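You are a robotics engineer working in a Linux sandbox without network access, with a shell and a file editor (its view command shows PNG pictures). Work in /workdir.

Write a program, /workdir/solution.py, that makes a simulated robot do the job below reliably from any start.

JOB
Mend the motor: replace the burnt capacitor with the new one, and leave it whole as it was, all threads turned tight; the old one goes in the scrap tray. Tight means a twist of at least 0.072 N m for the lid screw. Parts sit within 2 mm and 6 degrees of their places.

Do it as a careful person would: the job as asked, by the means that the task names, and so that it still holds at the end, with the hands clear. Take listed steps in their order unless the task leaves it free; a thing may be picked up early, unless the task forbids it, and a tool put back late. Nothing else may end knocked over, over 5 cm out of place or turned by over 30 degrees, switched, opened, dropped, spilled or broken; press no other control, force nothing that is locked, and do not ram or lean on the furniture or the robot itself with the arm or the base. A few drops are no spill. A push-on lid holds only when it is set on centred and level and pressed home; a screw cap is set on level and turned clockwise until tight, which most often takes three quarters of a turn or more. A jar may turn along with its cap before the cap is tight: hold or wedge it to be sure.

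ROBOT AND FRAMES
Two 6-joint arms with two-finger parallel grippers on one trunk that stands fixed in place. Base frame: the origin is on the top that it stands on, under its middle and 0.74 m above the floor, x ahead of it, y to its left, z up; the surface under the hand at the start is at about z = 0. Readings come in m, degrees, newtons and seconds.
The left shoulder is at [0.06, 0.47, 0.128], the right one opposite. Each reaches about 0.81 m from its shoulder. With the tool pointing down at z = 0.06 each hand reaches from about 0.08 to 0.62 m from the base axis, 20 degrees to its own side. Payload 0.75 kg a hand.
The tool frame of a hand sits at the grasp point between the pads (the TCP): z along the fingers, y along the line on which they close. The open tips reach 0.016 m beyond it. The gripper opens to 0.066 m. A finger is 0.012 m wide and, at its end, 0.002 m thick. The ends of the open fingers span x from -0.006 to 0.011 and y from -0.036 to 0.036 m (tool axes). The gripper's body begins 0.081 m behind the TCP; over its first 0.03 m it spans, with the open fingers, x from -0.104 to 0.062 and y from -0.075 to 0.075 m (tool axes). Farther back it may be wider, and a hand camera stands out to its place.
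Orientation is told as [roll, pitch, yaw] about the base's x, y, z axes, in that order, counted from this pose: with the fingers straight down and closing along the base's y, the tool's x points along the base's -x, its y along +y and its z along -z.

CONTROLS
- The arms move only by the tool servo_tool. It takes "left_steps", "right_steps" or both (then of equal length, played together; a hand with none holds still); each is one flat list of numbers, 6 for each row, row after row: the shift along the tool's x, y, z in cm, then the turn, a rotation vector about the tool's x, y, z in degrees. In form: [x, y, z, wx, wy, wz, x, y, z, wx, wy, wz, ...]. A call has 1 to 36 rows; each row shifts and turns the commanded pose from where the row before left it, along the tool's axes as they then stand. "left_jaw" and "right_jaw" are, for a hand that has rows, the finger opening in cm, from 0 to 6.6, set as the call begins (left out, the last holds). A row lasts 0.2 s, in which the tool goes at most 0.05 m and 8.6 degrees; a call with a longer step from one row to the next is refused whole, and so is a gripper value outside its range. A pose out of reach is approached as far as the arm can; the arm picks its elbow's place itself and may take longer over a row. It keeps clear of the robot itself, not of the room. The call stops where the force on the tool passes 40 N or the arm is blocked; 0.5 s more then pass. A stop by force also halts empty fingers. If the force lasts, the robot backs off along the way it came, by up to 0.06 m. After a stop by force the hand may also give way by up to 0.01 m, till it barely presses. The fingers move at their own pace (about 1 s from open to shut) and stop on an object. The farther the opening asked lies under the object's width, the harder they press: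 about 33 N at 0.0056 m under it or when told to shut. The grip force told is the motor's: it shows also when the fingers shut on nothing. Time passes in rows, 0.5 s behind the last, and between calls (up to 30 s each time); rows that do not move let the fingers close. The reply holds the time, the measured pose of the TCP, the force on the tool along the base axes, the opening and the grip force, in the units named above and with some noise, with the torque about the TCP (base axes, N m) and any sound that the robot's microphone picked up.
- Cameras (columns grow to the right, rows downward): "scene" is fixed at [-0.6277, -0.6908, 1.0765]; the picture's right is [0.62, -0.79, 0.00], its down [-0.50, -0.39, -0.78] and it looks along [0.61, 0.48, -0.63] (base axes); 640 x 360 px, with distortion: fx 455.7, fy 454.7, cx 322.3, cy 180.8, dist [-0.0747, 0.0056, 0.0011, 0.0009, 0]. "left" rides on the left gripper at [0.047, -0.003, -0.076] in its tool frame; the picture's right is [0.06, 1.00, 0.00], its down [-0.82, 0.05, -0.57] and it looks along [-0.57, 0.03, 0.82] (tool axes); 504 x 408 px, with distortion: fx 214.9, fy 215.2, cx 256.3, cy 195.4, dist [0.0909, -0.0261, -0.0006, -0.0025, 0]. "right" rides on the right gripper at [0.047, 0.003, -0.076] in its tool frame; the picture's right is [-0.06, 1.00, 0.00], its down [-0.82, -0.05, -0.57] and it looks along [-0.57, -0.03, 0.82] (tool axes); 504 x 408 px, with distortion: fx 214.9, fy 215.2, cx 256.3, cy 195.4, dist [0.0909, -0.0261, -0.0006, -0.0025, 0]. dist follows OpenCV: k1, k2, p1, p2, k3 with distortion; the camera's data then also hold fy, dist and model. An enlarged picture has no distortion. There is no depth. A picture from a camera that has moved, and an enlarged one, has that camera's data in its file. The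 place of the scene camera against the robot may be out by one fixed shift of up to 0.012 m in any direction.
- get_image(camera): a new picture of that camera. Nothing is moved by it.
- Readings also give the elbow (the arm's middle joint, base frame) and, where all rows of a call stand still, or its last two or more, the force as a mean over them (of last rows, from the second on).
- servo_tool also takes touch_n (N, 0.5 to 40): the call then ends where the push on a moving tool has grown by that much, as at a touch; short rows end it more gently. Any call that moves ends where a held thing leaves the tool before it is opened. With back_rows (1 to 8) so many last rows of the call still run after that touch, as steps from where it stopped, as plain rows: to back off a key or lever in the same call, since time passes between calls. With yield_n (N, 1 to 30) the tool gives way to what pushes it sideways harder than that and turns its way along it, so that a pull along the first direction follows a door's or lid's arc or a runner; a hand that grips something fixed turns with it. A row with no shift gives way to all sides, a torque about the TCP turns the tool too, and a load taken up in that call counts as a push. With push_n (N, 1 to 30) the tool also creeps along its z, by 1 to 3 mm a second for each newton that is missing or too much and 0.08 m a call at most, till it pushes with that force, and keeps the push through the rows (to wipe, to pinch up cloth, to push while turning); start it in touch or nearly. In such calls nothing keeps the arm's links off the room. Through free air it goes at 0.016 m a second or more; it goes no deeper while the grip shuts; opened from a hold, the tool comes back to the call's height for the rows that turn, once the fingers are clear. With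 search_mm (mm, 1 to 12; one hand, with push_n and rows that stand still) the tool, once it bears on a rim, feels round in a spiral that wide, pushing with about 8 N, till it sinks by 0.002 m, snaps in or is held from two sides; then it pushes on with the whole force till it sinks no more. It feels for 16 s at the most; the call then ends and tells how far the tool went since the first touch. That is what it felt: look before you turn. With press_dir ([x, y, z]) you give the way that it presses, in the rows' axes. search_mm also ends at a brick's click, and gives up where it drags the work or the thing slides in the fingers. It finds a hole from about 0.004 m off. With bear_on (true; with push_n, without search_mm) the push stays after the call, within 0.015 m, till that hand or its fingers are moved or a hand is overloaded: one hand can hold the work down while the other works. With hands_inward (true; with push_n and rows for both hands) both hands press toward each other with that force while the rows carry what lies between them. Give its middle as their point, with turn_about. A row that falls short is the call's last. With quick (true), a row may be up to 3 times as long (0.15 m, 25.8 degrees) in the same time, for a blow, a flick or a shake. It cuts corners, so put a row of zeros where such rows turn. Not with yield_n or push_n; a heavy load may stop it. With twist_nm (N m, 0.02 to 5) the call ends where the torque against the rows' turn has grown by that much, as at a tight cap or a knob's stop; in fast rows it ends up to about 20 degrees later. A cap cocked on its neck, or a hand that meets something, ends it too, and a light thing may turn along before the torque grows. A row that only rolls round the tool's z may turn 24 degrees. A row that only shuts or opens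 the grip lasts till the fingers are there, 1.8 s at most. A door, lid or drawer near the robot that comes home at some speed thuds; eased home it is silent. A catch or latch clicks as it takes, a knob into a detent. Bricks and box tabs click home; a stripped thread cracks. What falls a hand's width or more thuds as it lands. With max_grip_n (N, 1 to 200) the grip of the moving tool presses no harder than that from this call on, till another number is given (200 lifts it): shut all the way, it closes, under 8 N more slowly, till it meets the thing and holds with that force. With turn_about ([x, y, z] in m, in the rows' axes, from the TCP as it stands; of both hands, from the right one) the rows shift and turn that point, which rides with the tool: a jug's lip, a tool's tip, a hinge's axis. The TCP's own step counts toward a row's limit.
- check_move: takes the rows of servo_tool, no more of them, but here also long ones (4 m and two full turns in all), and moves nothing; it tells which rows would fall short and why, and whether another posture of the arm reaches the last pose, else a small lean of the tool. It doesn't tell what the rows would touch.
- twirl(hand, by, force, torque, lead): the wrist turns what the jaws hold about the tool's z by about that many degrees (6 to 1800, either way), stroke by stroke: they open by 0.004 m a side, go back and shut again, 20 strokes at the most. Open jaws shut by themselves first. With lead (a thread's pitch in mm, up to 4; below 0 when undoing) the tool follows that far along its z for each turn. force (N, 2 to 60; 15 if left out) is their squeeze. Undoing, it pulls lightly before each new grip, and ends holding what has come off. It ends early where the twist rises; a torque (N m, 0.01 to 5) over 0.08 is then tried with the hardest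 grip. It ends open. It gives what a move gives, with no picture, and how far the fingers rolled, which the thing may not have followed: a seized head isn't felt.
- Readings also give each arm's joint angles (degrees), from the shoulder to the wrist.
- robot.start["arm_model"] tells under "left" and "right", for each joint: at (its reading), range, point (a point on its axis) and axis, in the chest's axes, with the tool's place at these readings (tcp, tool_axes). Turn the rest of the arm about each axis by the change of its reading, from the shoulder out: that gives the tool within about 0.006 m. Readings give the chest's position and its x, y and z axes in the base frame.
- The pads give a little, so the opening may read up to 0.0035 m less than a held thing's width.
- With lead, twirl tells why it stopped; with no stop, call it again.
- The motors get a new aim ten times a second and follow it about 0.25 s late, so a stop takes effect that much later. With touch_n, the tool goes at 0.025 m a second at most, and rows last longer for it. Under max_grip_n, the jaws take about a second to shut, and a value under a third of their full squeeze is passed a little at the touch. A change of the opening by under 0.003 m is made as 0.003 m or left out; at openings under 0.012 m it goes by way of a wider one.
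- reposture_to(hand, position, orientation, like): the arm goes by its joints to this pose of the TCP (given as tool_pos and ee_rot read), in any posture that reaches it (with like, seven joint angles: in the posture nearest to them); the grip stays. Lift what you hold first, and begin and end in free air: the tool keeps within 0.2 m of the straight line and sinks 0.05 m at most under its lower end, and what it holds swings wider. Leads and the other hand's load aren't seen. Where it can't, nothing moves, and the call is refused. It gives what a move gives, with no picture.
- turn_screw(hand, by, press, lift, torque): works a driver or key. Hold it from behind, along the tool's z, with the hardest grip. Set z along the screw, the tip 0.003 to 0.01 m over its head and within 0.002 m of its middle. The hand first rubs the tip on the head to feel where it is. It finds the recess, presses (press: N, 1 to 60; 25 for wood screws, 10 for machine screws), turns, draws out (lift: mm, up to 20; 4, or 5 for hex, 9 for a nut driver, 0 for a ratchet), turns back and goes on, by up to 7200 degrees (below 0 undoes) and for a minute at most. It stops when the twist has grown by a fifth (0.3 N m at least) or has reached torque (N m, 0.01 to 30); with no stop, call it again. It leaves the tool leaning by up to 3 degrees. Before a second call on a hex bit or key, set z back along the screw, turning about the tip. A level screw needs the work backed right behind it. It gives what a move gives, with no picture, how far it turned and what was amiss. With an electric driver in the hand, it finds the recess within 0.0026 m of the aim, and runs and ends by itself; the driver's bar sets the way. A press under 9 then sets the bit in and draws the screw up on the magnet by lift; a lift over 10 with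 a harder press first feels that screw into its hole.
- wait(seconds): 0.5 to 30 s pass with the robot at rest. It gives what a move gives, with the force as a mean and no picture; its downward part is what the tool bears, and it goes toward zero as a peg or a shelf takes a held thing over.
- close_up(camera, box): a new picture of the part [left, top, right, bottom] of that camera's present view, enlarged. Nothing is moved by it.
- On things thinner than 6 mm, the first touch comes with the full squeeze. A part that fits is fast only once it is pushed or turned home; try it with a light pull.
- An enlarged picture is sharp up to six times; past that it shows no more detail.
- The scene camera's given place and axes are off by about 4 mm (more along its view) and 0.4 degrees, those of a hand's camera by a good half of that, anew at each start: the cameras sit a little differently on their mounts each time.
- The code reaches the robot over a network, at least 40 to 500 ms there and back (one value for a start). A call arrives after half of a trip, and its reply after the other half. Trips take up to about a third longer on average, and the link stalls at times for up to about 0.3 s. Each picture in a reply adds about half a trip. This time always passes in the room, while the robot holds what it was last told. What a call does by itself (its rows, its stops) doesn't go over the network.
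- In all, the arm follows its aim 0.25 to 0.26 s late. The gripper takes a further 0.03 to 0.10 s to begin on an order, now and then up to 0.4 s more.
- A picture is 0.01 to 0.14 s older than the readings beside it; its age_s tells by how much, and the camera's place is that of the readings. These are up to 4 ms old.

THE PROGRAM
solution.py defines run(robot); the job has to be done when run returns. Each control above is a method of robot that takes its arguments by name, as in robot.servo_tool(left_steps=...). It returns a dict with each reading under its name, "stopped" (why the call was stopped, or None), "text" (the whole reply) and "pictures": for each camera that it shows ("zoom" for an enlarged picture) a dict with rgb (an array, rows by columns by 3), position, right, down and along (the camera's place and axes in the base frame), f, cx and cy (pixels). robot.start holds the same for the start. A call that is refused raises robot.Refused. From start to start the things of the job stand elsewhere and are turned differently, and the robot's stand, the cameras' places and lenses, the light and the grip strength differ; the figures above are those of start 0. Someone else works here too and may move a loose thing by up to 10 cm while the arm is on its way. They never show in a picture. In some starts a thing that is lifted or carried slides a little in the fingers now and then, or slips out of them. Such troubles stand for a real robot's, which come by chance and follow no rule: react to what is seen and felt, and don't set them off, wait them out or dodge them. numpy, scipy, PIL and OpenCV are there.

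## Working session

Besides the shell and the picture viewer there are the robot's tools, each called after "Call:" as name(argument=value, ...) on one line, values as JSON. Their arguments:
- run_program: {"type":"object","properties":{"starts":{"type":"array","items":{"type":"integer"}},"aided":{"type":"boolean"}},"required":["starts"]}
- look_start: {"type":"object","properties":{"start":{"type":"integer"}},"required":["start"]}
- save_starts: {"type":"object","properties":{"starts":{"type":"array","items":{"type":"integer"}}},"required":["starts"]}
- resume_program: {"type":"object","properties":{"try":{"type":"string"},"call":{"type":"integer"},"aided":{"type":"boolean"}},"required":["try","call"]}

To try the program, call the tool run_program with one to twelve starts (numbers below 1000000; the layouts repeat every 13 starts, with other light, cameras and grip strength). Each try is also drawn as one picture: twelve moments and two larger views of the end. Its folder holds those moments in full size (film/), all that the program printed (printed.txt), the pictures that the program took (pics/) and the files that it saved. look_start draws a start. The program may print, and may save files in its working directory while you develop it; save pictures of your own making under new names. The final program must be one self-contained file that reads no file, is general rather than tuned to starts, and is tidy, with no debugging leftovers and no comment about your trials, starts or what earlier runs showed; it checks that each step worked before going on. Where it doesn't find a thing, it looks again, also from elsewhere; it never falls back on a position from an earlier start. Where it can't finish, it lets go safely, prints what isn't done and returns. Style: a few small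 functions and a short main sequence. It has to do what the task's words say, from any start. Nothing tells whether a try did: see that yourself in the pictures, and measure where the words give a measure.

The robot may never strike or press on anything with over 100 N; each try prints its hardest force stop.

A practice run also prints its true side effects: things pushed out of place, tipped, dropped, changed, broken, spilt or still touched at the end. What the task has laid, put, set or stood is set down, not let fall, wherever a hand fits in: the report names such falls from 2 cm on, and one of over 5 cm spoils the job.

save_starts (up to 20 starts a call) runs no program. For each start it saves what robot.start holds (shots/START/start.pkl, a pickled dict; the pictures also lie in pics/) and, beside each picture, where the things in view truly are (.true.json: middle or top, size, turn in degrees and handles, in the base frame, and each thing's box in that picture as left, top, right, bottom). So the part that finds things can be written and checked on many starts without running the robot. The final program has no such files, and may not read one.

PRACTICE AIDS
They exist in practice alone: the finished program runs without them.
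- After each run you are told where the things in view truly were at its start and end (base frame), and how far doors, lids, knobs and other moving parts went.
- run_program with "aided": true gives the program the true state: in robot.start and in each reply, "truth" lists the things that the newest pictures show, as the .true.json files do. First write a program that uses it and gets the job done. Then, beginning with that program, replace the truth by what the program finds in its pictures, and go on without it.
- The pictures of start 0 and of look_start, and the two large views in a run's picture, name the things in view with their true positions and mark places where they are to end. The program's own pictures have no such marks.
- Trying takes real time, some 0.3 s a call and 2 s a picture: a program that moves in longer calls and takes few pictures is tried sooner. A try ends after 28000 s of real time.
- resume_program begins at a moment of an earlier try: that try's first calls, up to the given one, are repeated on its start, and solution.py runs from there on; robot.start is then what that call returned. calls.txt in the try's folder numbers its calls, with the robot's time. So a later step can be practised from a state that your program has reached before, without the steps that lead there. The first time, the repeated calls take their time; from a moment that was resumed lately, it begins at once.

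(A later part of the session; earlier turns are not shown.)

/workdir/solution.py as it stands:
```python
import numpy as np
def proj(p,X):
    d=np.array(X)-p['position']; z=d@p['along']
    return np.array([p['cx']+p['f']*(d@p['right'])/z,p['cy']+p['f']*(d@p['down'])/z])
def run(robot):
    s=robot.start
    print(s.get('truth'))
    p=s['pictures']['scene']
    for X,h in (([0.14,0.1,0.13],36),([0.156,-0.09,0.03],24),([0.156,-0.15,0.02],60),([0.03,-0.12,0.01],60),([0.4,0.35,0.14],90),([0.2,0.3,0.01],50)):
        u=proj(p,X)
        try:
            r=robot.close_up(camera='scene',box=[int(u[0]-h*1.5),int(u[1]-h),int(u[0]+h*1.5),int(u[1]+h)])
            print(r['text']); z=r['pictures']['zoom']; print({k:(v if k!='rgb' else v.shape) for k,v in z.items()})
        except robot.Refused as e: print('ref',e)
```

Call:
run_program(starts=[3,2], aided=true)

```text
start 3: the program ran to its end; ended at 1 s after 6 calls; force stops 0; side effects: none; picture: runs/003_start3/film.png
truly, at the start (base frame, m): terminal box lid middle [0.14, 0.1, 0.142], turned -90.0 degrees; new capacitor middle [0.156, -0.083, 0.034], turned -90.0 degrees; scrap top [0.273, 0.29, 0.004], turned -59.0 degrees; leaflet middle [0.469, 0.287, 0.133], turned -89.0 degrees; scrap tray middle [0.273, 0.29, 0.015], turned -59.0 degrees; returned motor middle [0.14, 0.092, 0.072], turned -90.0 degrees
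truly, at the end (base frame, m): terminal box lid middle [0.14, 0.1, 0.142], turned -90.0 degrees; new capacitor middle [0.156, -0.083, 0.034], turned -90.0 degrees; lid screw middle [0.14, 0.146, 0.149], turned -90.0 degrees; lid screw middle [0.14, 0.054, 0.149], turned -90.0 degrees; scrap top [0.273, 0.29, 0.004], turned -59.0 degrees; leaflet middle [0.469, 0.287, 0.133], turned -89.0 degrees; scrap tray middle [0.273, 0.29, 0.015], turned -59.0 degrees; returned motor middle [0.14, 0.092, 0.072], turned -90.0 degrees
[{'name': 'terminal box lid', 'centre': [0.14, 0.1, 0.142], 'size': [0.112, 0.056, 0.04], 'yaw': -90.0, 'tilt': 0, 'foot_top_z': [0.122, 0.162]}, {'name': 'new capacitor', 'centre': [0.156, -0.083, 0.034], 'size': [0.038, 0.02, 0.033], 'yaw': -90.0, 'tilt': 0, 'foot_top_z': [0.017, 0.05]}, {'name': 'scrap', 'top': [0.273, 0.29, 0.004], 'size': [0.116, 0.086], 'yaw': -59.0}, {'name': 'leaflet', 'centre': [0.469, 0.287, 0.133], 'size': [0.42, 0.193, 0.265], 'yaw': -89.0, 'tilt': 0, 'foot_top_z': [0.0, 0.265]}, {'name': 'scrap tray', 'centre': [0.273, 0.29, 0.015], 'size': [0.13, 0.1, 0.03], 'yaw': -59.0, 'tilt': 0, 'foot_top_z': [0.0, 0.03]}, {'name': 'returned motor', 'centre': [0.14, 0.092, 0.072], 'size': [0.186, 0.11, 0.128], 'yaw': -90.0, 'tilt': 0, 'foot_top_z': [0.008, 0.136]}]
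4.93 times; it has an f, cx and cy of its own
{'position': array([-0.1946, -0.1804,  1.1261]), 'right': array([ 0.2319, -0.9727,  0.    ]), 'down': array([-0.8954, -0.2134, -0.3908]), 'along': array([ 0.3802,  0.0906, -0.9205]), 'f': 2247.6, 'cx': 733.6, 'cy': 118.5, 'age_s': 0.097, 'rgb': (358, 640, 3)}
7.44 times; it has an f, cx and cy of its own
{'position': array([-0.1946, -0.1804,  1.1261]), 'right': array([ 0.2319, -0.9727,  0.    ]), 'down': array([-0.8954, -0.2134, -0.3908]), 'along': array([ 0.3802,  0.0906, -0.9205]), 'f': 3389.4, 'cx': 344.5, 'cy': -98.5, 'age_s': 0.111, 'rgb': (358, 640, 3)}
2.96 times; it has an f, cx and cy of its own
{'position': array([-0.1946, -0.1804,  1.1261]), 'right': array([ 0.2319, -0.9727,  0.    ]), 'down': array([-0.8954, -0.2134, -0.3908]), 'along': array([ 0.3802,  0.0906, -0.9205]), 'f': 1349.5, 'cx': 261.0, 'cy': 50.0, 'age_s': 0.067, 'rgb': (358, 640, 3)}
2.94 times; it has an f, cx and cy of its own
{'position': array([-0.1946, -0.1804,  1.1261]), 'right': array([ 0.2319, -0.9727,  0.    ]), 'down': array([-0.8954, -0.2134, -0.3908]), 'along': array([ 0.3802,  0.0906, -0.9205]), 'f': 1340.0, 'cx': 330.0, 'cy': -89.0, 'age_s': 0.09, 'rgb': (358, 640, 3)}
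ref -9 is not a number from 0 to 360
3.51 times; it has an f, cx and cy of its own
{'position': array([-0.1946, -0.1804,  1.1261]), 'right': array([ 0.2319, -0.9727,  0.    ]), 'down': array([-0.8954, -0.2134, -0.3908]), 'along': array([ 0.3802,  0.0906, -0.9205]), 'f': 1599.2, 'cx': 820.1, 'cy': 207.6, 'age_s': 0.106, 'rgb': (358, 640, 3)}

start 2: the program ran to its end; ended at 3 s after 6 calls; force stops 0; side effects: none; picture: runs/003_start2/film.png
truly, at the start (base frame, m): terminal box lid middle [0.14, 0.1, 0.142], turned -90.0 degrees; new capacitor middle [0.156, -0.083, 0.034], turned -90.0 degrees; scrap top [0.09, 0.293, 0.004], turned -81.0 degrees; leaflet middle [0.378, 0.391, 0.133], turned -103.0 degrees; scrap tray middle [0.09, 0.293, 0.015], turned -81.0 degrees
truly, at the end (base frame, m): terminal box lid middle [0.14, 0.1, 0.142], turned -90.0 degrees; new capacitor middle [0.156, -0.083, 0.034], turned -90.0 degrees; scrap top [0.09, 0.293, 0.004], turned -81.0 degrees; leaflet middle [0.378, 0.391, 0.133], turned -103.0 degrees; scrap tray middle [0.09, 0.293, 0.015], turned -81.0 degrees
[{'name': 'terminal box lid', 'centre': [0.14, 0.1, 0.142], 'size': [0.112, 0.056, 0.04], 'yaw': -90.0, 'tilt': 0, 'foot_top_z': [0.122, 0.162]}, {'name': 'new capacitor', 'centre': [0.156, -0.083, 0.034], 'size': [0.038, 0.02, 0.033], 'yaw': -90.0, 'tilt': 0, 'foot_top_z': [0.017, 0.05]}, {'name': 'scrap', 'top': [0.09, 0.293, 0.004], 'size': [0.116, 0.086], 'yaw': -81.0}, {'name': 'leaflet', 'centre': [0.378, 0.391, 0.133], 'size': [0.42, 0.193, 0.265], 'yaw': -103.0, 'tilt': 0, 'foot_top_z': [0.0, 0.265]}, {'name': 'scrap tray', 'centre': [0.09, 0.293, 0.015], 'size': [0.13, 0.1, 0.03], 'yaw': -81.0, 'tilt': 0, 'foot_top_z':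 [0.0, 0.03]}]
4.95 times; it has an f, cx and cy of its own
{'position': array([-0.3114,  0.925 ,  0.5264]), 'right': array([-0.8117, -0.5841,  0.    ]), 'down': array([-0.2087,  0.29  , -0.934 ]), 'along': array([ 0.5455, -0.7581, -0.3573]), 'f': 2255.6, 'cx': 62.9, 'cy': 98.5, 'age_s': 0.022, 'rgb': (358, 640, 3)}
7.41 times; it has an f, cx and cy of its own
{'position': array([-0.3114,  0.925 ,  0.5264]), 'right': array([-0.8117, -0.5841,  0.    ]), 'down': array([-0.2087,  0.29  , -0.934 ]), 'along': array([ 0.5455, -0.7581, -0.3573]), 'f': 3377.4, 'cx': -280.4, 'cy': -23.6, 'age_s': 0.018, 'rgb': (358, 640, 3)}
2.94 times; it has an f, cx and cy of its own
{'position': array([-0.3114,  0.925 ,  0.5264]), 'right': array([-0.8117, -0.5841,  0.    ]), 'down': array([-0.2087,  0.29  , -0.934 ]), 'along': array([ 0.5455, -0.7581, -0.3573]), 'f': 1341.0, 'cx': 52.6, 'cy': 112.9, 'age_s': 0.023, 'rgb': (358, 640, 3)}
2.92 times; it has an f, cx and cy of its own
{'position': array([-0.3114,  0.925 ,  0.5264]), 'right': array([-0.8117, -0.5841,  0.    ]), 'down': array([-0.2087,  0.29  , -0.934 ]), 'along': array([ 0.5455, -0.7581, -0.3573]), 'f': 1331.6, 'cx': -65.5, 'cy': 53.3, 'age_s': 0.028, 'rgb': (358, 640, 3)}
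1.93 times; it has an f, cx and cy of its own
{'position': array([-0.3114,  0.925 ,  0.5264]), 'right': array([-0.8117, -0.5841,  0.    ]), 'down': array([-0.2087,  0.29  , -0.934 ]), 'along': array([ 0.5455, -0.7581, -0.3573]), 'f': 880.7, 'cx': 549.8, 'cy': 137.0, 'age_s': 0.047, 'rgb': (358, 640, 3)}
3.52 times; it has an f, cx and cy of its own
{'position': array([-0.3114,  0.925 ,  0.5264]), 'right': array([-0.8117, -0.5841,  0.    ]), 'down': array([-0.2087,  0.29  , -0.934 ]), 'along': array([ 0.5455, -0.7581, -0.3573]), 'f': 1606.0, 'cx': 410.5, 'cy': -156.3, 'age_s': 0.043, 'rgb': (358, 640, 3)}
```

```bash
cd /workdir; ls runs/003_start3 runs/003_start3/*/ ; cat runs/003_start3/calls.txt; python3 -c "
import cv2,glob,numpy as np
f=sorted(glob.glob('runs/003_start3/pics/*zoom*.png'))+sorted(glob.glob('runs/003_start2/pics/*zoom*.png'))
print(f)
ims=[cv2.imread(x) for x in f]
cv2.imwrite('v/a.png',np.vstack([np.hstack([ims[a],ims[b]]) for a,b in((0,1),(2,3),(5,9))]))
"
```

```text
runs/003_start3:
calls.txt
film
film.png
pics
printed.txt
solution.py

runs/003_start3/film/:
00_0s.png
01_0s.png
02_0s.png
03_0s.png
04_0s.png
05_0s.png
06_1s.png
07_1s.png
08_1s.png
09_1s.png
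10_1s.png
11_1s.png

runs/003_start3/pics/:
000_left.json
000_left.png
000_right.json
000_right.png
000_scene.json
000_scene.png
001_zoom.json
001_zoom.png
002_zoom.json
002_zoom.png
003_zoom.json
003_zoom.png
004_zoom.json
004_zoom.png
005_zoom.json
005_zoom.png
1 0.1 s close_up
2 0.2 s close_up
3 0.3 s close_up
4 0.4 s close_up
5 0.5 s close_up
['runs/003_start3/pics/001_zoom.png', 'runs/003_start3/pics/002_zoom.png', 'runs/003_start3/pics/003_zoom.png', 'runs/003_start3/pics/004_zoom.png', 'runs/003_start3/pics/005_zoom.png', 'runs/003_start2/pics/001_zoom.png', 'runs/003_start2/pics/002_zoom.png', 'runs/003_start2/pics/003_zoom.png', 'runs/003_start2/pics/004_zoom.png', 'runs/003_start2/pics/005_zoom.png', 'runs/003_start2/pics/006_zoom.png']
```

View /workdir/v/a.png

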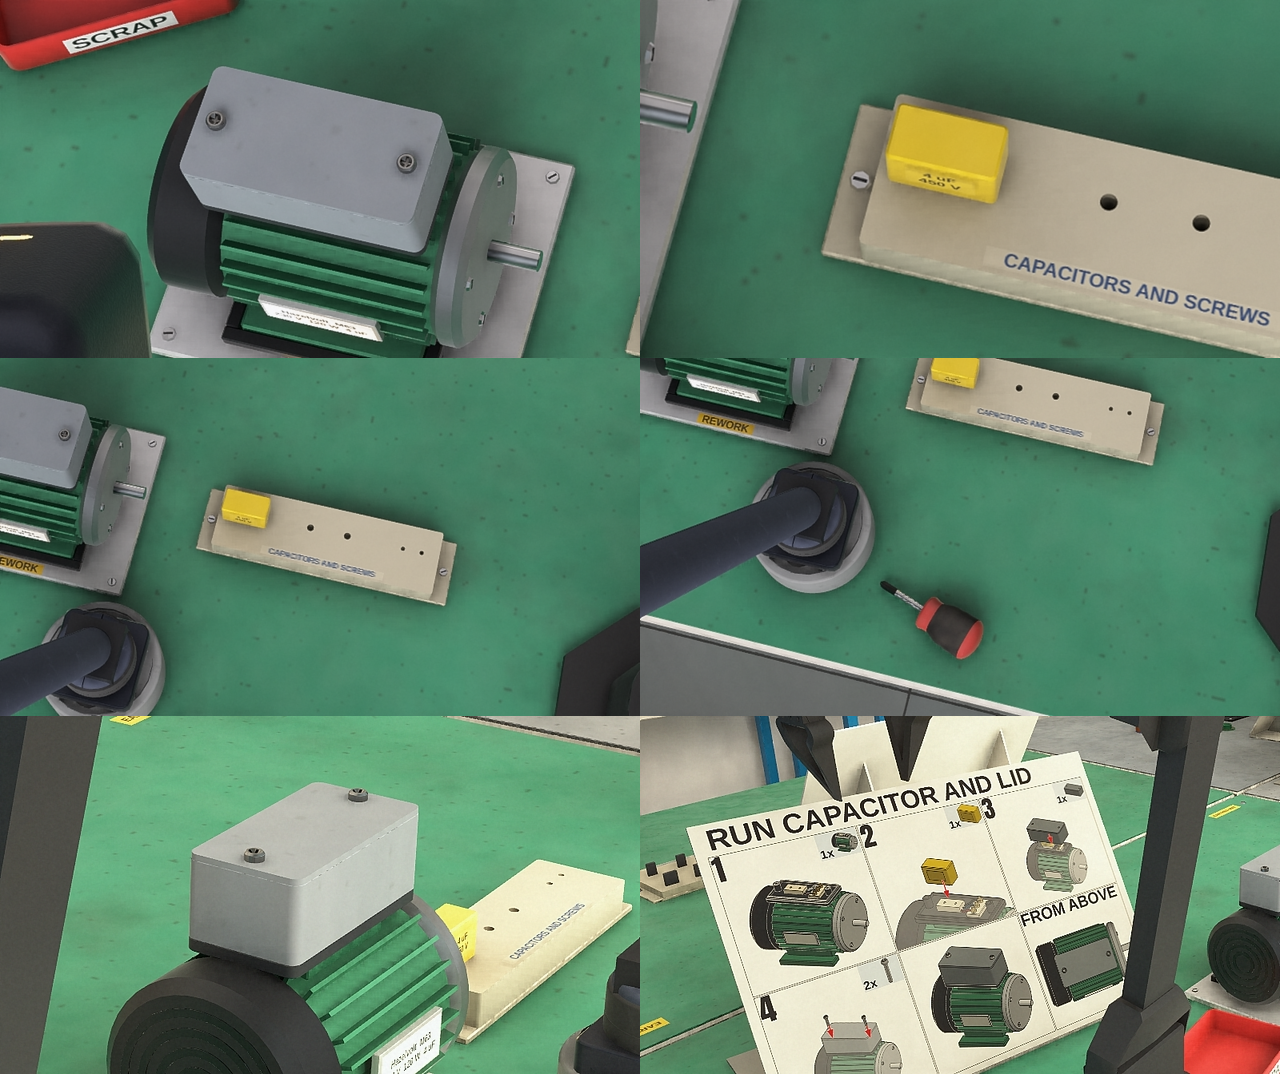

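View /workdir/runs/003_start3/film.png

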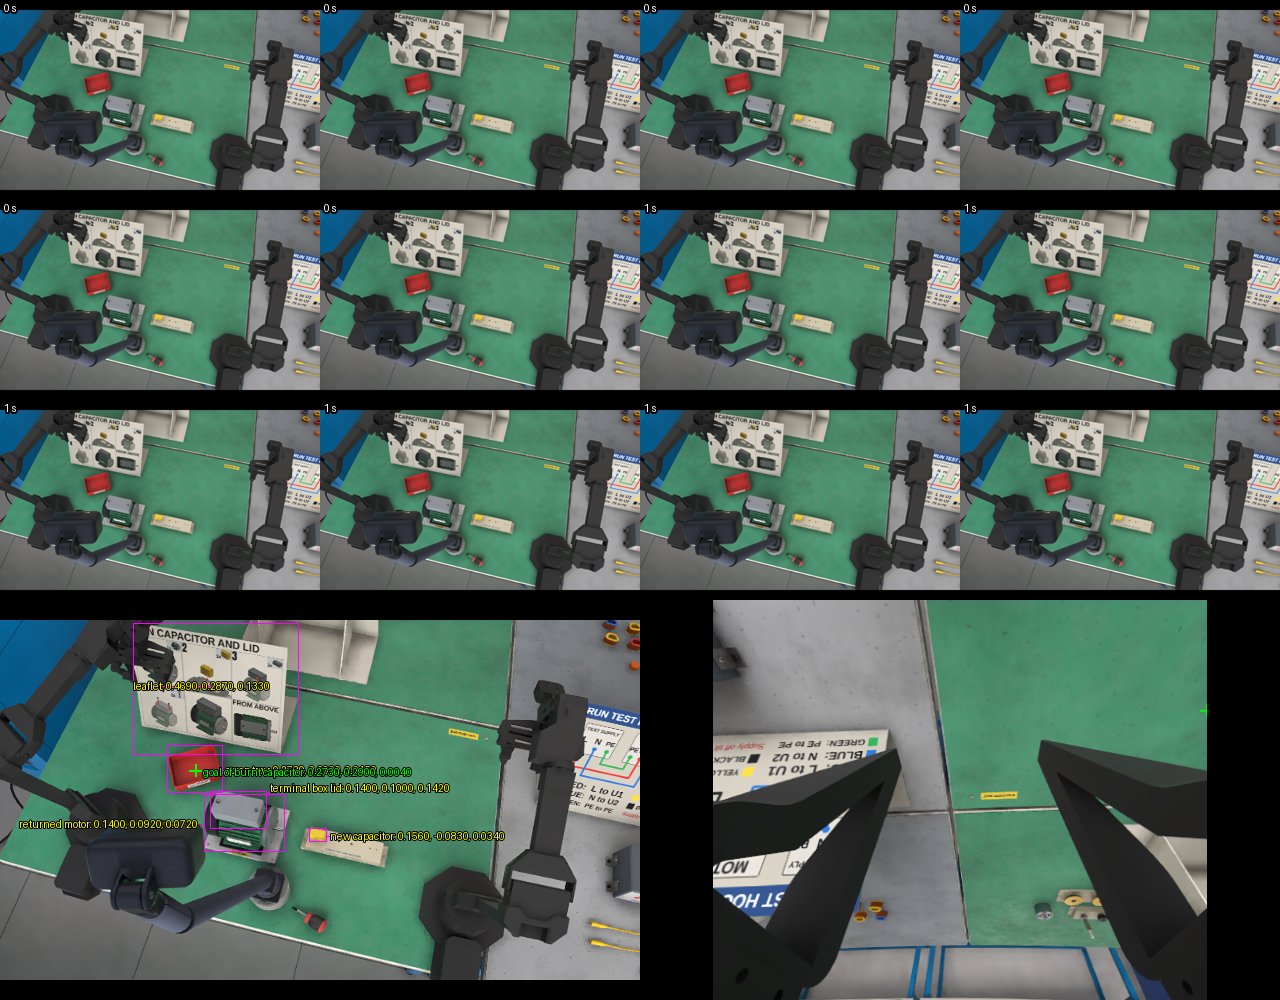

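```bash
cd /workdir; mkdir -p dev; cat > dev/lib0.py <<'E'
import numpy as np, cv2, pickle, os
from scipy.spatial.transform import Rotation as Rot
np.set_printoptions(precision=4,suppress=True,linewidth=160)
R0=np.diag([-1.,1,-1])
def rpy(r,p,y): return Rot.from_euler('xyz',[r,p,y],degrees=True).as_matrix()@R0
def rv(R): return np.degrees(Rot.from_matrix(R).as_rotvec())
def vr(v): return Rot.from_rotvec(np.radians(v)).as_matrix()
LOG=[]
class Arm:
    def __init__(s,robot,h): s.r=robot; s.h=h; s.last=robot.start
    @property
    def p(s): return np.array(s.last[s.h+'_tool_pos'])
    @property
    def R(s): return rpy(*s.last[s.h+'_ee_rot'])
    def call(s,name,**k):
        r=getattr(s.r,name)(**k)
        LOG.append((name,k,r))
        if s.h+'_tool_pos' in r: s.last=r
        return r
    def show(s,tag=''):
        l=s.last;h=s.h
        print(tag,'t',l['t'],l[h+'_tool_pos'],l[h+'_ee_rot'],'F',l[h+'_force'],'T',l[h+'_ft_torque'],'w',l[h+'_gripper_width'],l[h+'_grasp_force'],'q',l[h+'_joint angles'],l['stopped'] or '')
    def rows(s,rows,jaw=None,**k):
        k[s.h+'_steps']=[float(x) for x in np.ravel(rows)]
        if jaw is not None: k[s.h+'_jaw']=jaw*100
        return s.call('servo_tool',**k)
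    def step(s,d,w=(0,0,0),v=0.03,wv=8,still=0,n=None,**k):
        """d, w in base axes"""
        d=s.R.T@np.array(d,float); w=s.R.T@np.array(w,float)
        n=n or int(max(1,np.ceil(np.linalg.norm(d)/v),np.ceil(np.linalg.norm(w)/wv)))
        rows=[np.r_[vr(w*i/n).T@d/n*100,w/n] for i in range(n)]+[np.zeros(6)]*still
        return s.rows(rows,**k)
    def go(s,p,R=None,**k):
        return s.step(np.array(p)-s.p,rv(R@s.R.T) if R is not None else (0,0,0),**k)
    def pic(s): return s.call('get_image',camera=s.h)['pictures'][s.h]
    def zoom(s,box,cam=None): return s.call('close_up',camera=cam or s.h,box=[int(b) for b in box])['pictures']['zoom']
def proj(p,X):
    d=np.array(X)-p['position']; z=d@p['along']
    return np.array([p['cx']+p['f']*(d@p['right'])/z,p['cy']+p['f']*(d@p['down'])/z])
def thing(r,name): return [t for t in r['truth'] if t['name']==name]
def dump(): pickle.dump(LOG,open('log.pkl','wb'))
E
cat > dev/e.py <<'E'
def run(robot):
    L=Arm(robot,'left'); y0=thing(robot.start,'terminal box lid')[0]['centre'][1]
    L.show()
    L.go([0.14,y0+0.12,0.33],rpy(0,0,-90)); L.show('a'); print(L.last['text']); print(L.last.keys(), L.last['pictures'].keys())
    for i in range(2):
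        L.go([0.14,y0+0.03,0.26],rpy(0,0,-90)); L.show('b')
    L.call('wait',seconds=2); L.show('wait')
    r=L.call('get_image',camera='left'); print(r['text'],r.keys(), r.get('truth'))
    L.zoom([126,100,386,310])
    for i in range(4):
        L.go([0.14,y0+0.046,0.205],rpy(0,0,-90)); L.show('c')
    L.pic(); L.zoom([176,100,336,260])
    for d in ([1,0,0],[0,1,0],[0,0,1]):
        for sgn in (1,-1):
            for i in range(8):
                L.step(np.array(d)*0.001*sgn); L.show(str(np.array(d)*sgn))
    L.rows([0]*6,jaw=0.012); L.show(); L.pic(); L.zoom([206,100,306,200])
    L.rows([0]*6,jaw=0.0); L.show(); L.pic(); L.zoom([206,100,306,200])
    dump()
E
cat dev/lib0.py dev/e.py > solution.py
```

```text
(no output)
```

Call:
run_program(starts=[3], aided=true)

```text
start 3: the program ran to its end; ended at 51 s after 66 calls; force stops 0; side effects: none; picture: runs/004_start3/film.png
truly, at the start (base frame, m): terminal box lid middle [0.14, 0.1, 0.142], turned -90.0 degrees; new capacitor middle [0.156, -0.083, 0.034], turned -90.0 degrees; scrap top [0.273, 0.29, 0.004], turned -59.0 degrees; leaflet middle [0.469, 0.287, 0.133], turned -89.0 degrees; scrap tray middle [0.273, 0.29, 0.015], turned -59.0 degrees; returned motor middle [0.14, 0.092, 0.072], turned -90.0 degrees
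truly, at the end (base frame, m): terminal box lid middle [0.14, 0.1, 0.142], turned -90.0 degrees; new capacitor middle [0.156, -0.083, 0.034], turned -90.0 degrees; lid screw middle [0.14, 0.146, 0.149], turned -90.0 degrees; lid screw middle [0.14, 0.054, 0.149], turned -90.0 degrees; returned motor middle [0.14, 0.092, 0.072], turned -90.0 degrees; scrap tray middle [0.273, 0.29, 0.015], turned -59.0 degrees; leaflet middle [0.469, 0.287, 0.133], turned -89.0 degrees; stubby screwdriver middle [-0.044, -0.109, 0.017], turned 71.0 degrees
.2134] [0.4, -0.9, -89.9] F [-0.7, 3.0, -2.1] T [-0.11, 0.0, -0.01] w 0.066 0.1 q [76.2, -6.2, 0.0, 99.9, -0.2, 85.3, -13.7] 
[0 0 1] t 38.8 [0.139, 0.1498, 0.2149] [0.4, -0.9, -89.9] F [-0.4, 3.5, -2.6] T [-0.15, -0.03, 0.03] w 0.066 0.1 q [76.2, -6.2, 0.0, 99.7, -0.2, 85.6, -13.7] 
[0 0 1] t 39.5 [0.1387, 0.1497, 0.2152] [0.4, -0.9, -89.9] F [0.2, 3.1, -2.8] T [-0.13, 0.0, -0.03] w 0.066 0.0 q [76.3, -6.2, 0.0, 99.6, -0.2, 85.6, -13.6] 
[0 0 1] t 40.3 [0.1386, 0.1497, 0.2162] [0.4, -0.9, -89.9] F [-1.3, 3.5, -1.7] T [-0.16, 0.0, 0.03] w 0.066 0.0 q [76.3, -6.2, 0.0, 99.4, -0.2, 85.8, -13.6] 
[0 0 1] t 41.0 [0.1388, 0.1494, 0.2174] [0.4, -1.0, -89.9] F [-1.2, 2.8, -2.3] T [-0.18, 0.0, -0.04] w 0.066 0.0 q [76.3, -6.2, 0.0, 99.2, -0.2, 86.0, -13.6] 
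[0 0 1] t 41.8 [0.1387, 0.1493, 0.2188] [0.4, -1.0, -89.9] F [0.0, 4.5, -2.1] T [-0.13, -0.02, 0.01] w 0.066 0.0 q [76.3, -6.2, 0.0, 98.9, -0.2, 86.2, -13.6] 
[ 0  0 -1] t 42.5 [0.1387, 0.1492, 0.2189] [0.4, -1.0, -89.9] F [-0.2, 1.2, -1.3] T [-0.07, -0.02, 0.0] w 0.066 0.1 q [76.3, -6.2, 0.0, 98.9, -0.2, 86.3, -13.6] 
[ 0  0 -1] t 43.3 [0.1387, 0.1492, 0.219] [0.4, -1.0, -89.9] F [0.1, 0.1, 0.6] T [0.03, 0.0, 0.02] w 0.066 0.1 q [76.3, -6.2, 0.0, 98.9, -0.2, 86.3, -13.6] 
[ 0  0 -1] t 44.0 [0.1388, 0.1485, 0.219] [0.4, -1.2, -89.9] F [-0.1, -1.0, 0.9] T [0.12, 0.06, 0.02] w 0.066 0.0 q [76.3, -6.2, 0.0, 98.9, -0.2, 86.1, -13.6] 
[ 0  0 -1] t 44.8 [0.1388, 0.1485, 0.2188] [0.4, -1.2, -89.9] F [0.8, -0.6, 2.4] T [0.13, 0.04, -0.02] w 0.066 0.1 q [76.3, -6.2, 0.0, 98.9, -0.2, 86.1, -13.6] 
[ 0  0 -1] t 45.5 [0.1388, 0.148, 0.2186] [0.5, -1.3, -89.9] F [0.0, -0.8, 1.8] T [0.13, 0.06, 0.01] w 0.066 0.0 q [76.3, -6.2, 0.0, 98.9, -0.2, 85.9, -13.6] 
[ 0  0 -1] t 46.3 [0.1389, 0.1481, 0.2174] [0.5, -1.3, -89.9] F [0.2, -1.2, 1.9] T [0.14, 0.06, 0.0] w 0.066 0.1 q [76.3, -6.2, 0.0, 99.2, -0.2, 85.7, -13.6] 
[ 0  0 -1] t 47.1 [0.1389, 0.1485, 0.216] [0.5, -1.3, -89.9] F [-0.5, -2.3, 2.3] T [0.13, 0.08, 0.02] w 0.066 0.0 q [76.3, -6.2, 0.0, 99.4, -0.2, 85.4, -13.6] 
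[ 0  0 -1] t 47.8 [0.1389, 0.1486, 0.2155] [0.5, -1.3, -89.9] F [0.8, -2.1, 2.5] T [0.12, 0.03, -0.02] w 0.066 0.0 q [76.3, -6.2, 0.0, 99.5, -0.2, 85.3, -13.6] 
 t 49.2 [0.1389, 0.1484, 0.2152] [0.5, -1.2, -89.9] F [-0.8, 0.5, 0.6] T [0.08, 0.05, 0.01] w 0.0121 0.0 q [76.3, -6.1, 0.0, 99.6, -0.2, 85.3, -13.6] 
 t 50.3 [0.1392, 0.1477, 0.2151] [0.5, -1.5, -89.9] F [-0.1, -0.7, 1.1] T [-0.05, 0.02, 0.01] w 0.0 25.1 q [76.3, -6.1, 0.0, 99.6, -0.2, 85.0, -13.6]
```

```bash
cd /workdir; cut -c1-170 runs/004_start3/printed.txt | head -80; ls runs/004_start3 runs/004_start3/pics
cat > tile.py <<'E'
import sys,cv2,numpy as np
def tile(files,out,cols=2,W=640):
    ims=[]
    for f in files:
        im=cv2.imread(f) if isinstance(f,str) else f
        s=W/im.shape[1]; im=cv2.resize(im,None,fx=s,fy=s,interpolation=cv2.INTER_AREA if s<1 else cv2.INTER_CUBIC)[:,:W]
        if isinstance(f,str): cv2.putText(im,f.split('/')[-1],(5,18),0,0.55,(0,255,255),1)
        ims.append(im)
    rows=[]
    for i in range(0,len(ims),cols):
        r=ims[i:i+cols]; H=max(x.shape[0] for x in r)
        r=[np.pad(x,((0,H-x.shape[0]),(0,W-x.shape[1]),(0,0))) for x in r]+[np.zeros((H,W,3),np.uint8)]*(cols-len(r))
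        rows.append(np.hstack(r))
    cv2.imwrite(out,np.vstack(rows))
if __name__=='__main__':
    tile(sys.argv[3:],'v/a.png',int(sys.argv[1]),int(sys.argv[2]))
E
python3 tile.py 2 640 $(ls runs/004_start3/pics/*.png | tail -n +4 | head -6)
```

```text
 t 0.0 [0.3233, 0.3356, 0.3142] [0.1, 0.3, 0.0] F [-0.1, 0.3, 0.3] T [-0.05, 0.01, 0.02] w 0.066 0.0 q [27.0, -9.8, 0.0, 84.3, 0.1, 105.9, 27.0] 
a t 3.1 [0.139, 0.2217, 0.3291] [0.6, 0.1, -89.5] F [-1.8, 4.2, -4.5] T [-0.06, 0.0, 0.03] w 0.066 0.1 q [72.8, -15.7, 0.0, 87.1, -0.6, 108.6, -16.9] 
t: 3.1
left_tool_pos: [0.139, 0.2217, 0.3291]
left_ee_rot: [0.6, 0.1, -89.5]
left_force: [-1.8, 4.2, -4.5]
left_ft_torque: [-0.06, 0.0, 0.03]
left_gripper_width: 0.066
left_grasp_force: 0.1
left_joint angles: [72.8, -15.7, 0.0, 87.1, -0.6, 108.6, -16.9]
left_elbow: [0.0529, 0.493, 0.433]
right_tool_pos: [0.3006, -0.4698, 0.3262]
right_ee_rot: [0.0, 0.3, 0.1]
right_force: [-0.6, 0.3, 0.5]
right_ft_torque: [-0.04, -0.04, -0.03]
right_gripper_width: 0.066
right_grasp_force: 0.0
right_joint angles: [0.0, -19.2, 0.0, 90.8, 0.0, 108.9, -0.2]
right_elbow: [0.017, -0.4701, 0.4308]
left joints allow a turn about the tool's z of: [150.0, -190.0]
chest position: [0.0001, -0.0001, 0.128]
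chest axes: [[1.0, 0.0, 0.0], [0.0, 1.0, 0.0], [0.0, 0.0, 1.0]]
dict_keys(['stopped', 'text', 't', 'left_tool_pos', 'left_ee_rot', 'left_force', 'left_ft_torque', 'left_gripper_width', 'left_grasp_force', 'left_joint angles', 'left_el
b t 4.5 [0.1404, 0.133, 0.2615] [0.0, 0.7, -90.4] F [0.1, 4.1, -3.5] T [0.14, -0.01, -0.03] w 0.066 0.1 q [76.7, -1.7, 0.0, 85.7, -0.2, 96.8, -13.7] 
b t 5.2 [0.14, 0.1268, 0.2608] [-0.1, -0.6, -89.9] F [0.7, 0.8, 1.1] T [0.11, 0.02, -0.02] w 0.066 0.0 q [76.8, -1.4, 0.0, 85.5, 0.2, 95.4, -13.2] 
wait t 7.8 [0.1399, 0.1265, 0.2606] [-0.1, -0.6, -89.9] F [0.4, 1.1, 0.0] T [0.13, 0.0, -0.02] w 0.066 0.1 q [76.8, -1.4, 0.0, 85.5, 0.2, 95.4, -13.2] 
taken dict_keys(['stopped', 'text', 'taken', 'truth', 'pictures']) [{'name': 'terminal box lid', 'centre': [0.14, 0.1, 0.142], 'size': [0.112, 0.056, 0.04], 'yaw': -90.0,
c t 8.9 [0.1387, 0.1417, 0.1972] [-0.1, 1.4, -89.9] F [1.3, -5.0, 1.7] T [0.1, 0.02, -0.01] w 0.066 0.0 q [76.6, -2.8, 0.0, 99.3, -0.2, 85.0, -13.3] 
c t 9.7 [0.1406, 0.1462, 0.2037] [-0.3, 0.0, -90.4] F [1.3, -6.3, 1.0] T [0.11, 0.02, 0.01] w 0.066 0.0 q [75.9, -4.6, 0.0, 100.0, 0.3, 84.7, -14.6] 
c t 10.4 [0.1411, 0.1466, 0.204] [0.1, 0.0, -89.9] F [0.8, -3.6, 0.4] T [-0.03, 0.01, -0.02] w 0.066 0.0 q [76.0, -4.7, 0.0, 100.1, -0.1, 84.6, -14.0] 
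c t 11.2 [0.1402, 0.1466, 0.2042] [0.1, 0.0, -89.9] F [1.1, -3.2, -0.8] T [-0.14, -0.01, -0.03] w 0.066 0.2 q [76.1, -4.7, 0.0, 100.1, -0.1, 84.7, -13.8] 
[1 0 0] t 12.1 [0.1403, 0.1465, 0.2043] [0.1, 0.0, -89.9] F [1.0, -2.6, -1.3] T [-0.15, 0.02, -0.01] w 0.066 0.0 q [76.1, -4.8, 0.0, 100.1, -0.1, 84.7, -13.8] 
[1 0 0] t 12.9 [0.1403, 0.1466, 0.2045] [0.1, 0.0, -89.9] F [-0.8, -1.2, -1.4] T [-0.13, -0.03, 0.02] w 0.066 0.1 q [76.1, -4.8, 0.0, 100.0, -0.1, 84.7, -13.8] 
[1 0 0] t 13.6 [0.1407, 0.147, 0.2049] [0.1, 0.0, -89.9] F [-0.3, -0.9, -1.8] T [-0.07, 0.01, -0.03] w 0.066 0.0 q [76.0, -4.8, 0.0, 100.0, -0.1, 84.7, -13.9] 
[1 0 0] t 14.4 [0.1418, 0.147, 0.205] [0.1, -0.1, -89.9] F [-0.2, -2.0, -2.6] T [-0.05, -0.01, 0.03] w 0.066 0.1 q [75.9, -4.8, 0.0, 100.0, -0.1, 84.8, -14.1] 
[1 0 0] t 15.1 [0.1425, 0.1472, 0.2052] [0.1, -0.1, -89.9] F [0.5, -0.6, -2.7] T [-0.06, 0.0, 0.01] w 0.066 0.0 q [75.7, -4.8, 0.0, 100.0, -0.1, 84.8, -14.3] 
[1 0 0] t 15.9 [0.1437, 0.1474, 0.2055] [0.1, -0.1, -90.0] F [-0.5, 0.0, -2.4] T [-0.14, 0.01, -0.02] w 0.066 0.2 q [75.5, -4.8, 0.0, 100.0, -0.1, 84.8, -14.5] 
[1 0 0] t 16.6 [0.145, 0.1476, 0.2056] [0.1, -0.2, -89.9] F [-0.7, -1.0, -1.7] T [-0.13, -0.02, 0.04] w 0.066 0.1 q [75.3, -4.9, 0.0, 99.9, -0.1, 84.8, -14.7] 
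[1 0 0] t 17.4 [0.1458, 0.1481, 0.2059] [0.1, -0.2, -89.9] F [-0.9, 0.0, -2.8] T [-0.16, -0.02, 0.02] w 0.066 0.0 q [75.1, -4.9, 0.0, 99.9, -0.1, 84.8, -14.8] 
[-1  0  0] t 18.2 [0.1458, 0.148, 0.2062] [0.2, -0.2, -89.9] F [-0.1, -0.7, -1.1] T [-0.05, -0.02, -0.01] w 0.066 0.0 q [75.1, -4.9, 0.0, 99.9, -0.1, 84.8, -14.8] 
[-1  0  0] t 18.9 [0.1455, 0.1479, 0.2063] [0.2, -0.2, -89.9] F [0.2, -1.0, -1.5] T [-0.06, 0.0, -0.04] w 0.066 0.0 q [75.2, -4.9, 0.0, 99.9, -0.1, 84.8, -14.8] 
[-1  0  0] t 19.7 [0.1451, 0.1476, 0.2066] [0.2, -0.2, -89.9] F [-0.2, -0.9, -0.7] T [-0.06, -0.01, -0.01] w 0.066 0.0 q [75.3, -4.9, 0.0, 99.8, -0.1, 84.8, -14.7] 
[-1  0  0] t 20.4 [0.1435, 0.1473, 0.2067] [0.2, -0.3, -89.9] F [1.0, -2.7, 0.2] T [-0.09, 0.0, 0.0] w 0.066 0.0 q [75.6, -4.9, 0.0, 99.8, -0.1, 84.8, -14.4] 
[-1  0  0] t 21.2 [0.1428, 0.1472, 0.2067] [0.2, -0.3, -89.9] F [0.7, -2.6, 0.7] T [-0.02, 0.0, -0.04] w 0.066 0.0 q [75.7, -4.9, 0.0, 99.8, -0.1, 84.9, -14.3] 
[-1  0  0] t 22.0 [0.1418, 0.1468, 0.2067] [0.2, -0.3, -89.9] F [-0.1, -2.1, -0.2] T [-0.02, 0.02, -0.03] w 0.066 0.1 q [75.8, -5.0, 0.0, 99.8, -0.1, 84.9, -14.2] 
[-1  0  0] t 22.7 [0.141, 0.1467, 0.2069] [0.2, -0.3, -89.9] F [1.0, -2.4, -1.1] T [0.02, 0.06, 0.0] w 0.066 0.0 q [76.0, -5.0, 0.0, 99.8, -0.1, 84.9, -14.0] 
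[-1  0  0] t 23.5 [0.1396, 0.1465, 0.2068] [0.2, -0.3, -89.9] F [0.9, -2.2, 0.0] T [-0.01, 0.01, -0.02] w 0.066 0.2 q [76.2, -5.0, 0.0, 99.9, -0.1, 84.9, -13.7] 
[0 1 0] t 24.3 [0.1395, 0.1466, 0.2069] [0.2, -0.3, -89.9] F [0.8, -3.5, 1.3] T [-0.01, -0.02, 0.02] w 0.066 0.0 q [76.2, -5.0, 0.0, 99.9, -0.1, 84.9, -13.7] 
[0 1 0] t 25.1 [0.1395, 0.147, 0.2065] [0.2, -0.2, -89.9] F [1.0, -3.5, 1.1] T [-0.07, 0.02, 0.01] w 0.066 0.2 q [76.2, -5.0, 0.0, 100.0, -0.1, 84.9, -13.7] 
[0 1 0] t 25.9 [0.1393, 0.1477, 0.2071] [0.2, -0.3, -89.9] F [1.2, -4.6, 1.8] T [-0.06, -0.01, 0.01] w 0.066 0.0 q [76.2, -5.3, 0.0, 100.1, -0.1, 84.9, -13.7] 
[0 1 0] t 26.6 [0.1391, 0.149, 0.2071] [0.2, -0.3, -89.9] F [1.0, -4.7, 0.2] T [0.01, 0.05, 0.02] w 0.066 0.0 q [76.2, -5.5, 0.0, 100.3, -0.1, 84.9, -13.7] 
[0 1 0] t 27.4 [0.1391, 0.1495, 0.2069] [0.2, -0.2, -89.9] F [1.7, -5.0, 1.5] T [0.03, 0.03, 0.0] w 0.066 0.0 q [76.2, -5.5, 0.0, 100.5, -0.1, 84.9, -13.7] 
[0 1 0] t 28.1 [0.1385, 0.1513, 0.2067] [0.2, -0.1, -89.9] F [1.1, -3.6, 1.6] T [0.06, 0.03, 0.0] w 0.066 0.2 q [76.2, -5.8, 0.0, 100.8, -0.1, 84.9, -13.7] 
[0 1 0] t 28.9 [0.1383, 0.1521, 0.2065] [0.1, -0.1, -89.9] F [1.1, -5.1, 1.5] T [0.05, 0.05, 0.02] w 0.066 0.1 q [76.2, -5.9, 0.0, 101.0, -0.1, 84.9, -13.7] 
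[0 1 0] t 29.6 [0.1385, 0.1529, 0.2072] [0.2, -0.2, -89.9] F [0.2, -5.2, 0.7] T [-0.03, 0.01, 0.0] w 0.066 0.0 q [76.2, -6.1, 0.0, 101.1, -0.1, 84.9, -13.7] 
[ 0 -1  0] t 30.4 [0.1385, 0.153, 0.2072] [0.2, -0.2, -89.9] F [1.5, -4.0, 0.4] T [0.05, 0.02, 0.02] w 0.066 0.2 q [76.2, -6.2, 0.0, 101.1, -0.1, 84.9, -13.7] 
[ 0 -1  0] t 31.1 [0.1385, 0.1531, 0.2072] [0.2, -0.2, -89.9] F [0.5, -2.1, 0.5] T [-0.03, -0.01, -0.01] w 0.066 0.1 q [76.2, -6.2, 0.0, 101.1, -0.1, 84.9, -13.7] 
[ 0 -1  0] t 31.9 [0.1386, 0.1531, 0.2073] [0.2, -0.2, -89.9] F [0.1, -0.5, -1.1] T [-0.02, -0.03, 0.02] w 0.066 0.1 q [76.2, -6.2, 0.0, 101.1, -0.1, 84.9, -13.7] 
[ 0 -1  0] t 32.6 [0.1386, 0.153, 0.2074] [0.2, -0.3, -89.9] F [-0.4, 1.3, -1.3] T [0.01, 0.03, 0.02] w 0.066 0.0 q [76.2, -6.2, 0.0, 101.1, -0.1, 84.9, -13.7] 
[ 0 -1  0] t 33.4 [0.1386, 0.1529, 0.2077] [0.2, -0.3, -89.9] F [-1.0, 0.6, -2.2] T [-0.03, 0.01, 0.03] w 0.066 0.0 q [76.2, -6.2, 0.0, 101.1, -0.1, 84.9, -13.7] 
[ 0 -1  0] t 34.2 [0.1387, 0.1519, 0.2089] [0.3, -0.5, -89.9] F [-0.2, 2.4, -2.8] T [-0.05, 0.03, 0.01] w 0.066 0.2 q [76.2, -6.2, 0.0, 100.8, -0.1, 84.9, -13.7] 
[ 0 -1  0] t 34.9 [0.1385, 0.1514, 0.2097] [0.3, -0.6, -89.9] F [-0.5, 3.4, -1.6] T [0.0, 0.01, -0.04] w 0.066 0.0 q [76.2, -6.2, 0.0, 100.7, -0.1, 84.9, -13.7] 
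[ 0 -1  0] t 35.7 [0.1387, 0.1507, 0.2106] [0.3, -0.8, -89.9] F [-0.2, 2.8, -1.8] T [-0.05, 0.01, -0.03] w 0.066 0.1 q [76.2, -6.2, 0.0, 100.5, -0.1, 84.9, -13.7] 
[0 0 1] t 36.4 [0.1387, 0.1504, 0.211] [0.4, -0.9, -89.9] F [-1.2, 3.0, -2.4] T [-0.1, -0.02, -0.03] w 0.066 0.1 q [76.2, -6.2, 0.0, 100.4, -0.1, 84.9, -13.7] 
[0 0 1] t 37.2 [0.1389, 0.1501, 0.2121] [0.4, -1.0, -89.9] F [-1.1, 2.5, -1.6] T [-0.15, -0.02, 0.02] w 0.066 0.1 q [76.2, -6.2, 0.0, 100.2, -0.1, 85.1, -13.7] 
[0 0 1] t 38.0 [0.139, 0.15, 0.2134] [0.4, -0.9, -89.9] F [-0.7, 3.0, -2.1] T [-0.11, 0.0, -0.01] w 0.066 0.1 q [76.2, -6.2, 0.0, 99.9, -0.2, 85.3, -13.7] 
[0 0 1] t 38.8 [0.139, 0.1498, 0.2149] [0.4, -0.9, -89.9] F [-0.4, 3.5, -2.6] T [-0.15, -0.03, 0.03] w 0.066 0.1 q [76.2, -6.2, 0.0, 99.7, -0.2, 85.6, -13.7] 
[0 0 1] t 39.5 [0.1387, 0.1497, 0.2152] [0.4, -0.9, -89.9] F [0.2, 3.1, -2.8] T [-0.13, 0.0, -0.03] w 0.066 0.0 q [76.3, -6.2, 0.0, 99.6, -0.2, 85.6, -13.6] 
[0 0 1] t 40.3 [0.1386, 0.1497, 0.2162] [0.4, -0.9, -89.9] F [-1.3, 3.5, -1.7] T [-0.16, 0.0, 0.03] w 0.066 0.0 q [76.3, -6.2, 0.0, 99.4, -0.2, 85.8, -13.6] 
[0 0 1] t 41.0 [0.1388, 0.1494, 0.2174] [0.4, -1.0, -89.9] F [-1.2, 2.8, -2.3] T [-0.18, 0.0, -0.04] w 0.066 0.0 q [76.3, -6.2, 0.0, 99.2, -0.2, 86.0, -13.6] 
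[0 0 1] t 41.8 [0.1387, 0.1493, 0.2188] [0.4, -1.0, -89.9] F [0.0, 4.5, -2.1] T [-0.13, -0.02, 0.01] w 0.066 0.0 q [76.3, -6.2, 0.0, 98.9, -0.2, 86.2, -13.6] 
[ 0  0 -1] t 42.5 [0.1387, 0.1492, 0.2189] [0.4, -1.0, -89.9] F [-0.2, 1.2, -1.3] T [-0.07, -0.02, 0.0] w 0.066 0.1 q [76.3, -6.2, 0.0, 98.9, -0.2, 86.3, -13.6] 
[ 0  0 -1] t 43.3 [0.1387, 0.1492, 0.219] [0.4, -1.0, -89.9] F [0.1, 0.1, 0.6] T [0.03, 0.0, 0.02] w 0.066 0.1 q [76.3, -6.2, 0.0, 98.9, -0.2, 86.3, -13.6] 
[ 0  0 -1] t 44.0 [0.1388, 0.1485, 0.219] [0.4, -1.2, -89.9] F [-0.1, -1.0, 0.9] T [0.12, 0.06, 0.02] w 0.066 0.0 q [76.3, -6.2, 0.0, 98.9, -0.2, 86.1, -13.6] 
[ 0  0 -1] t 44.8 [0.1388, 0.1485, 0.2188] [0.4, -1.2, -89.9] F [0.8, -0.6, 2.4] T [0.13, 0.04, -0.02] w 0.066 0.1 q [76.3, -6.2, 0.0, 98.9, -0.2, 86.1, -13.6] 
[ 0  0 -1] t 45.5 [0.1388, 0.148, 0.2186] [0.5, -1.3, -89.9] F [0.0, -0.8, 1.8] T [0.13, 0.06, 0.01] w 0.066 0.0 q [76.3, -6.2, 0.0, 98.9, -0.2, 85.9, -13.6] 
[ 0  0 -1] t 46.3 [0.1389, 0.1481, 0.2174] [0.5, -1.3, -89.9] F [0.2, -1.2, 1.9] T [0.14, 0.06, 0.0] w 0.066 0.1 q [76.3, -6.2, 0.0, 99.2, -0.2, 85.7, -13.6] 
[ 0  0 -1] t 47.1 [0.1389, 0.1485, 0.216] [0.5, -1.3, -89.9] F [-0.5, -2.3, 2.3] T [0.13, 0.08, 0.02] w 0.066 0.0 q [76.3, -6.2, 0.0, 99.4, -0.2, 85.4, -13.6] 
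[ 0  0 -1] t 47.8 [0.1389, 0.1486, 0.2155] [0.5, -1.3, -89.9] F [0.8, -2.1, 2.5] T [0.12, 0.03, -0.02] w 0.066 0.0 q [76.3, -6.2, 0.0, 99.5, -0.2, 85.3, -13.6] 
 t 49.2 [0.1389, 0.1484, 0.2152] [0.5, -1.2, -89.9] F [-0.8, 0.5, 0.6] T [0.08, 0.05, 0.01] w 0.0121 0.0 q [76.3, -6.1, 0.0, 99.6, -0.2, 85.3, -13.6] 
runs/004_start3:
calls.txt
film
film.png
log.pkl
pics
printed.txt
solution.py

runs/004_start3/pics:
000_left.json
000_left.png
000_right.json
000_right.png
000_scene.json
000_scene.png
006_left.json
006_left.png
007_zoom.json
007_zoom.png
013_left.json
013_left.png
014_zoom.json
014_zoom.png
071_left.json
071_left.png
072_zoom.json
072_zoom.png
074_left.json
074_left.png
075_zoom.json
075_zoom.png
```

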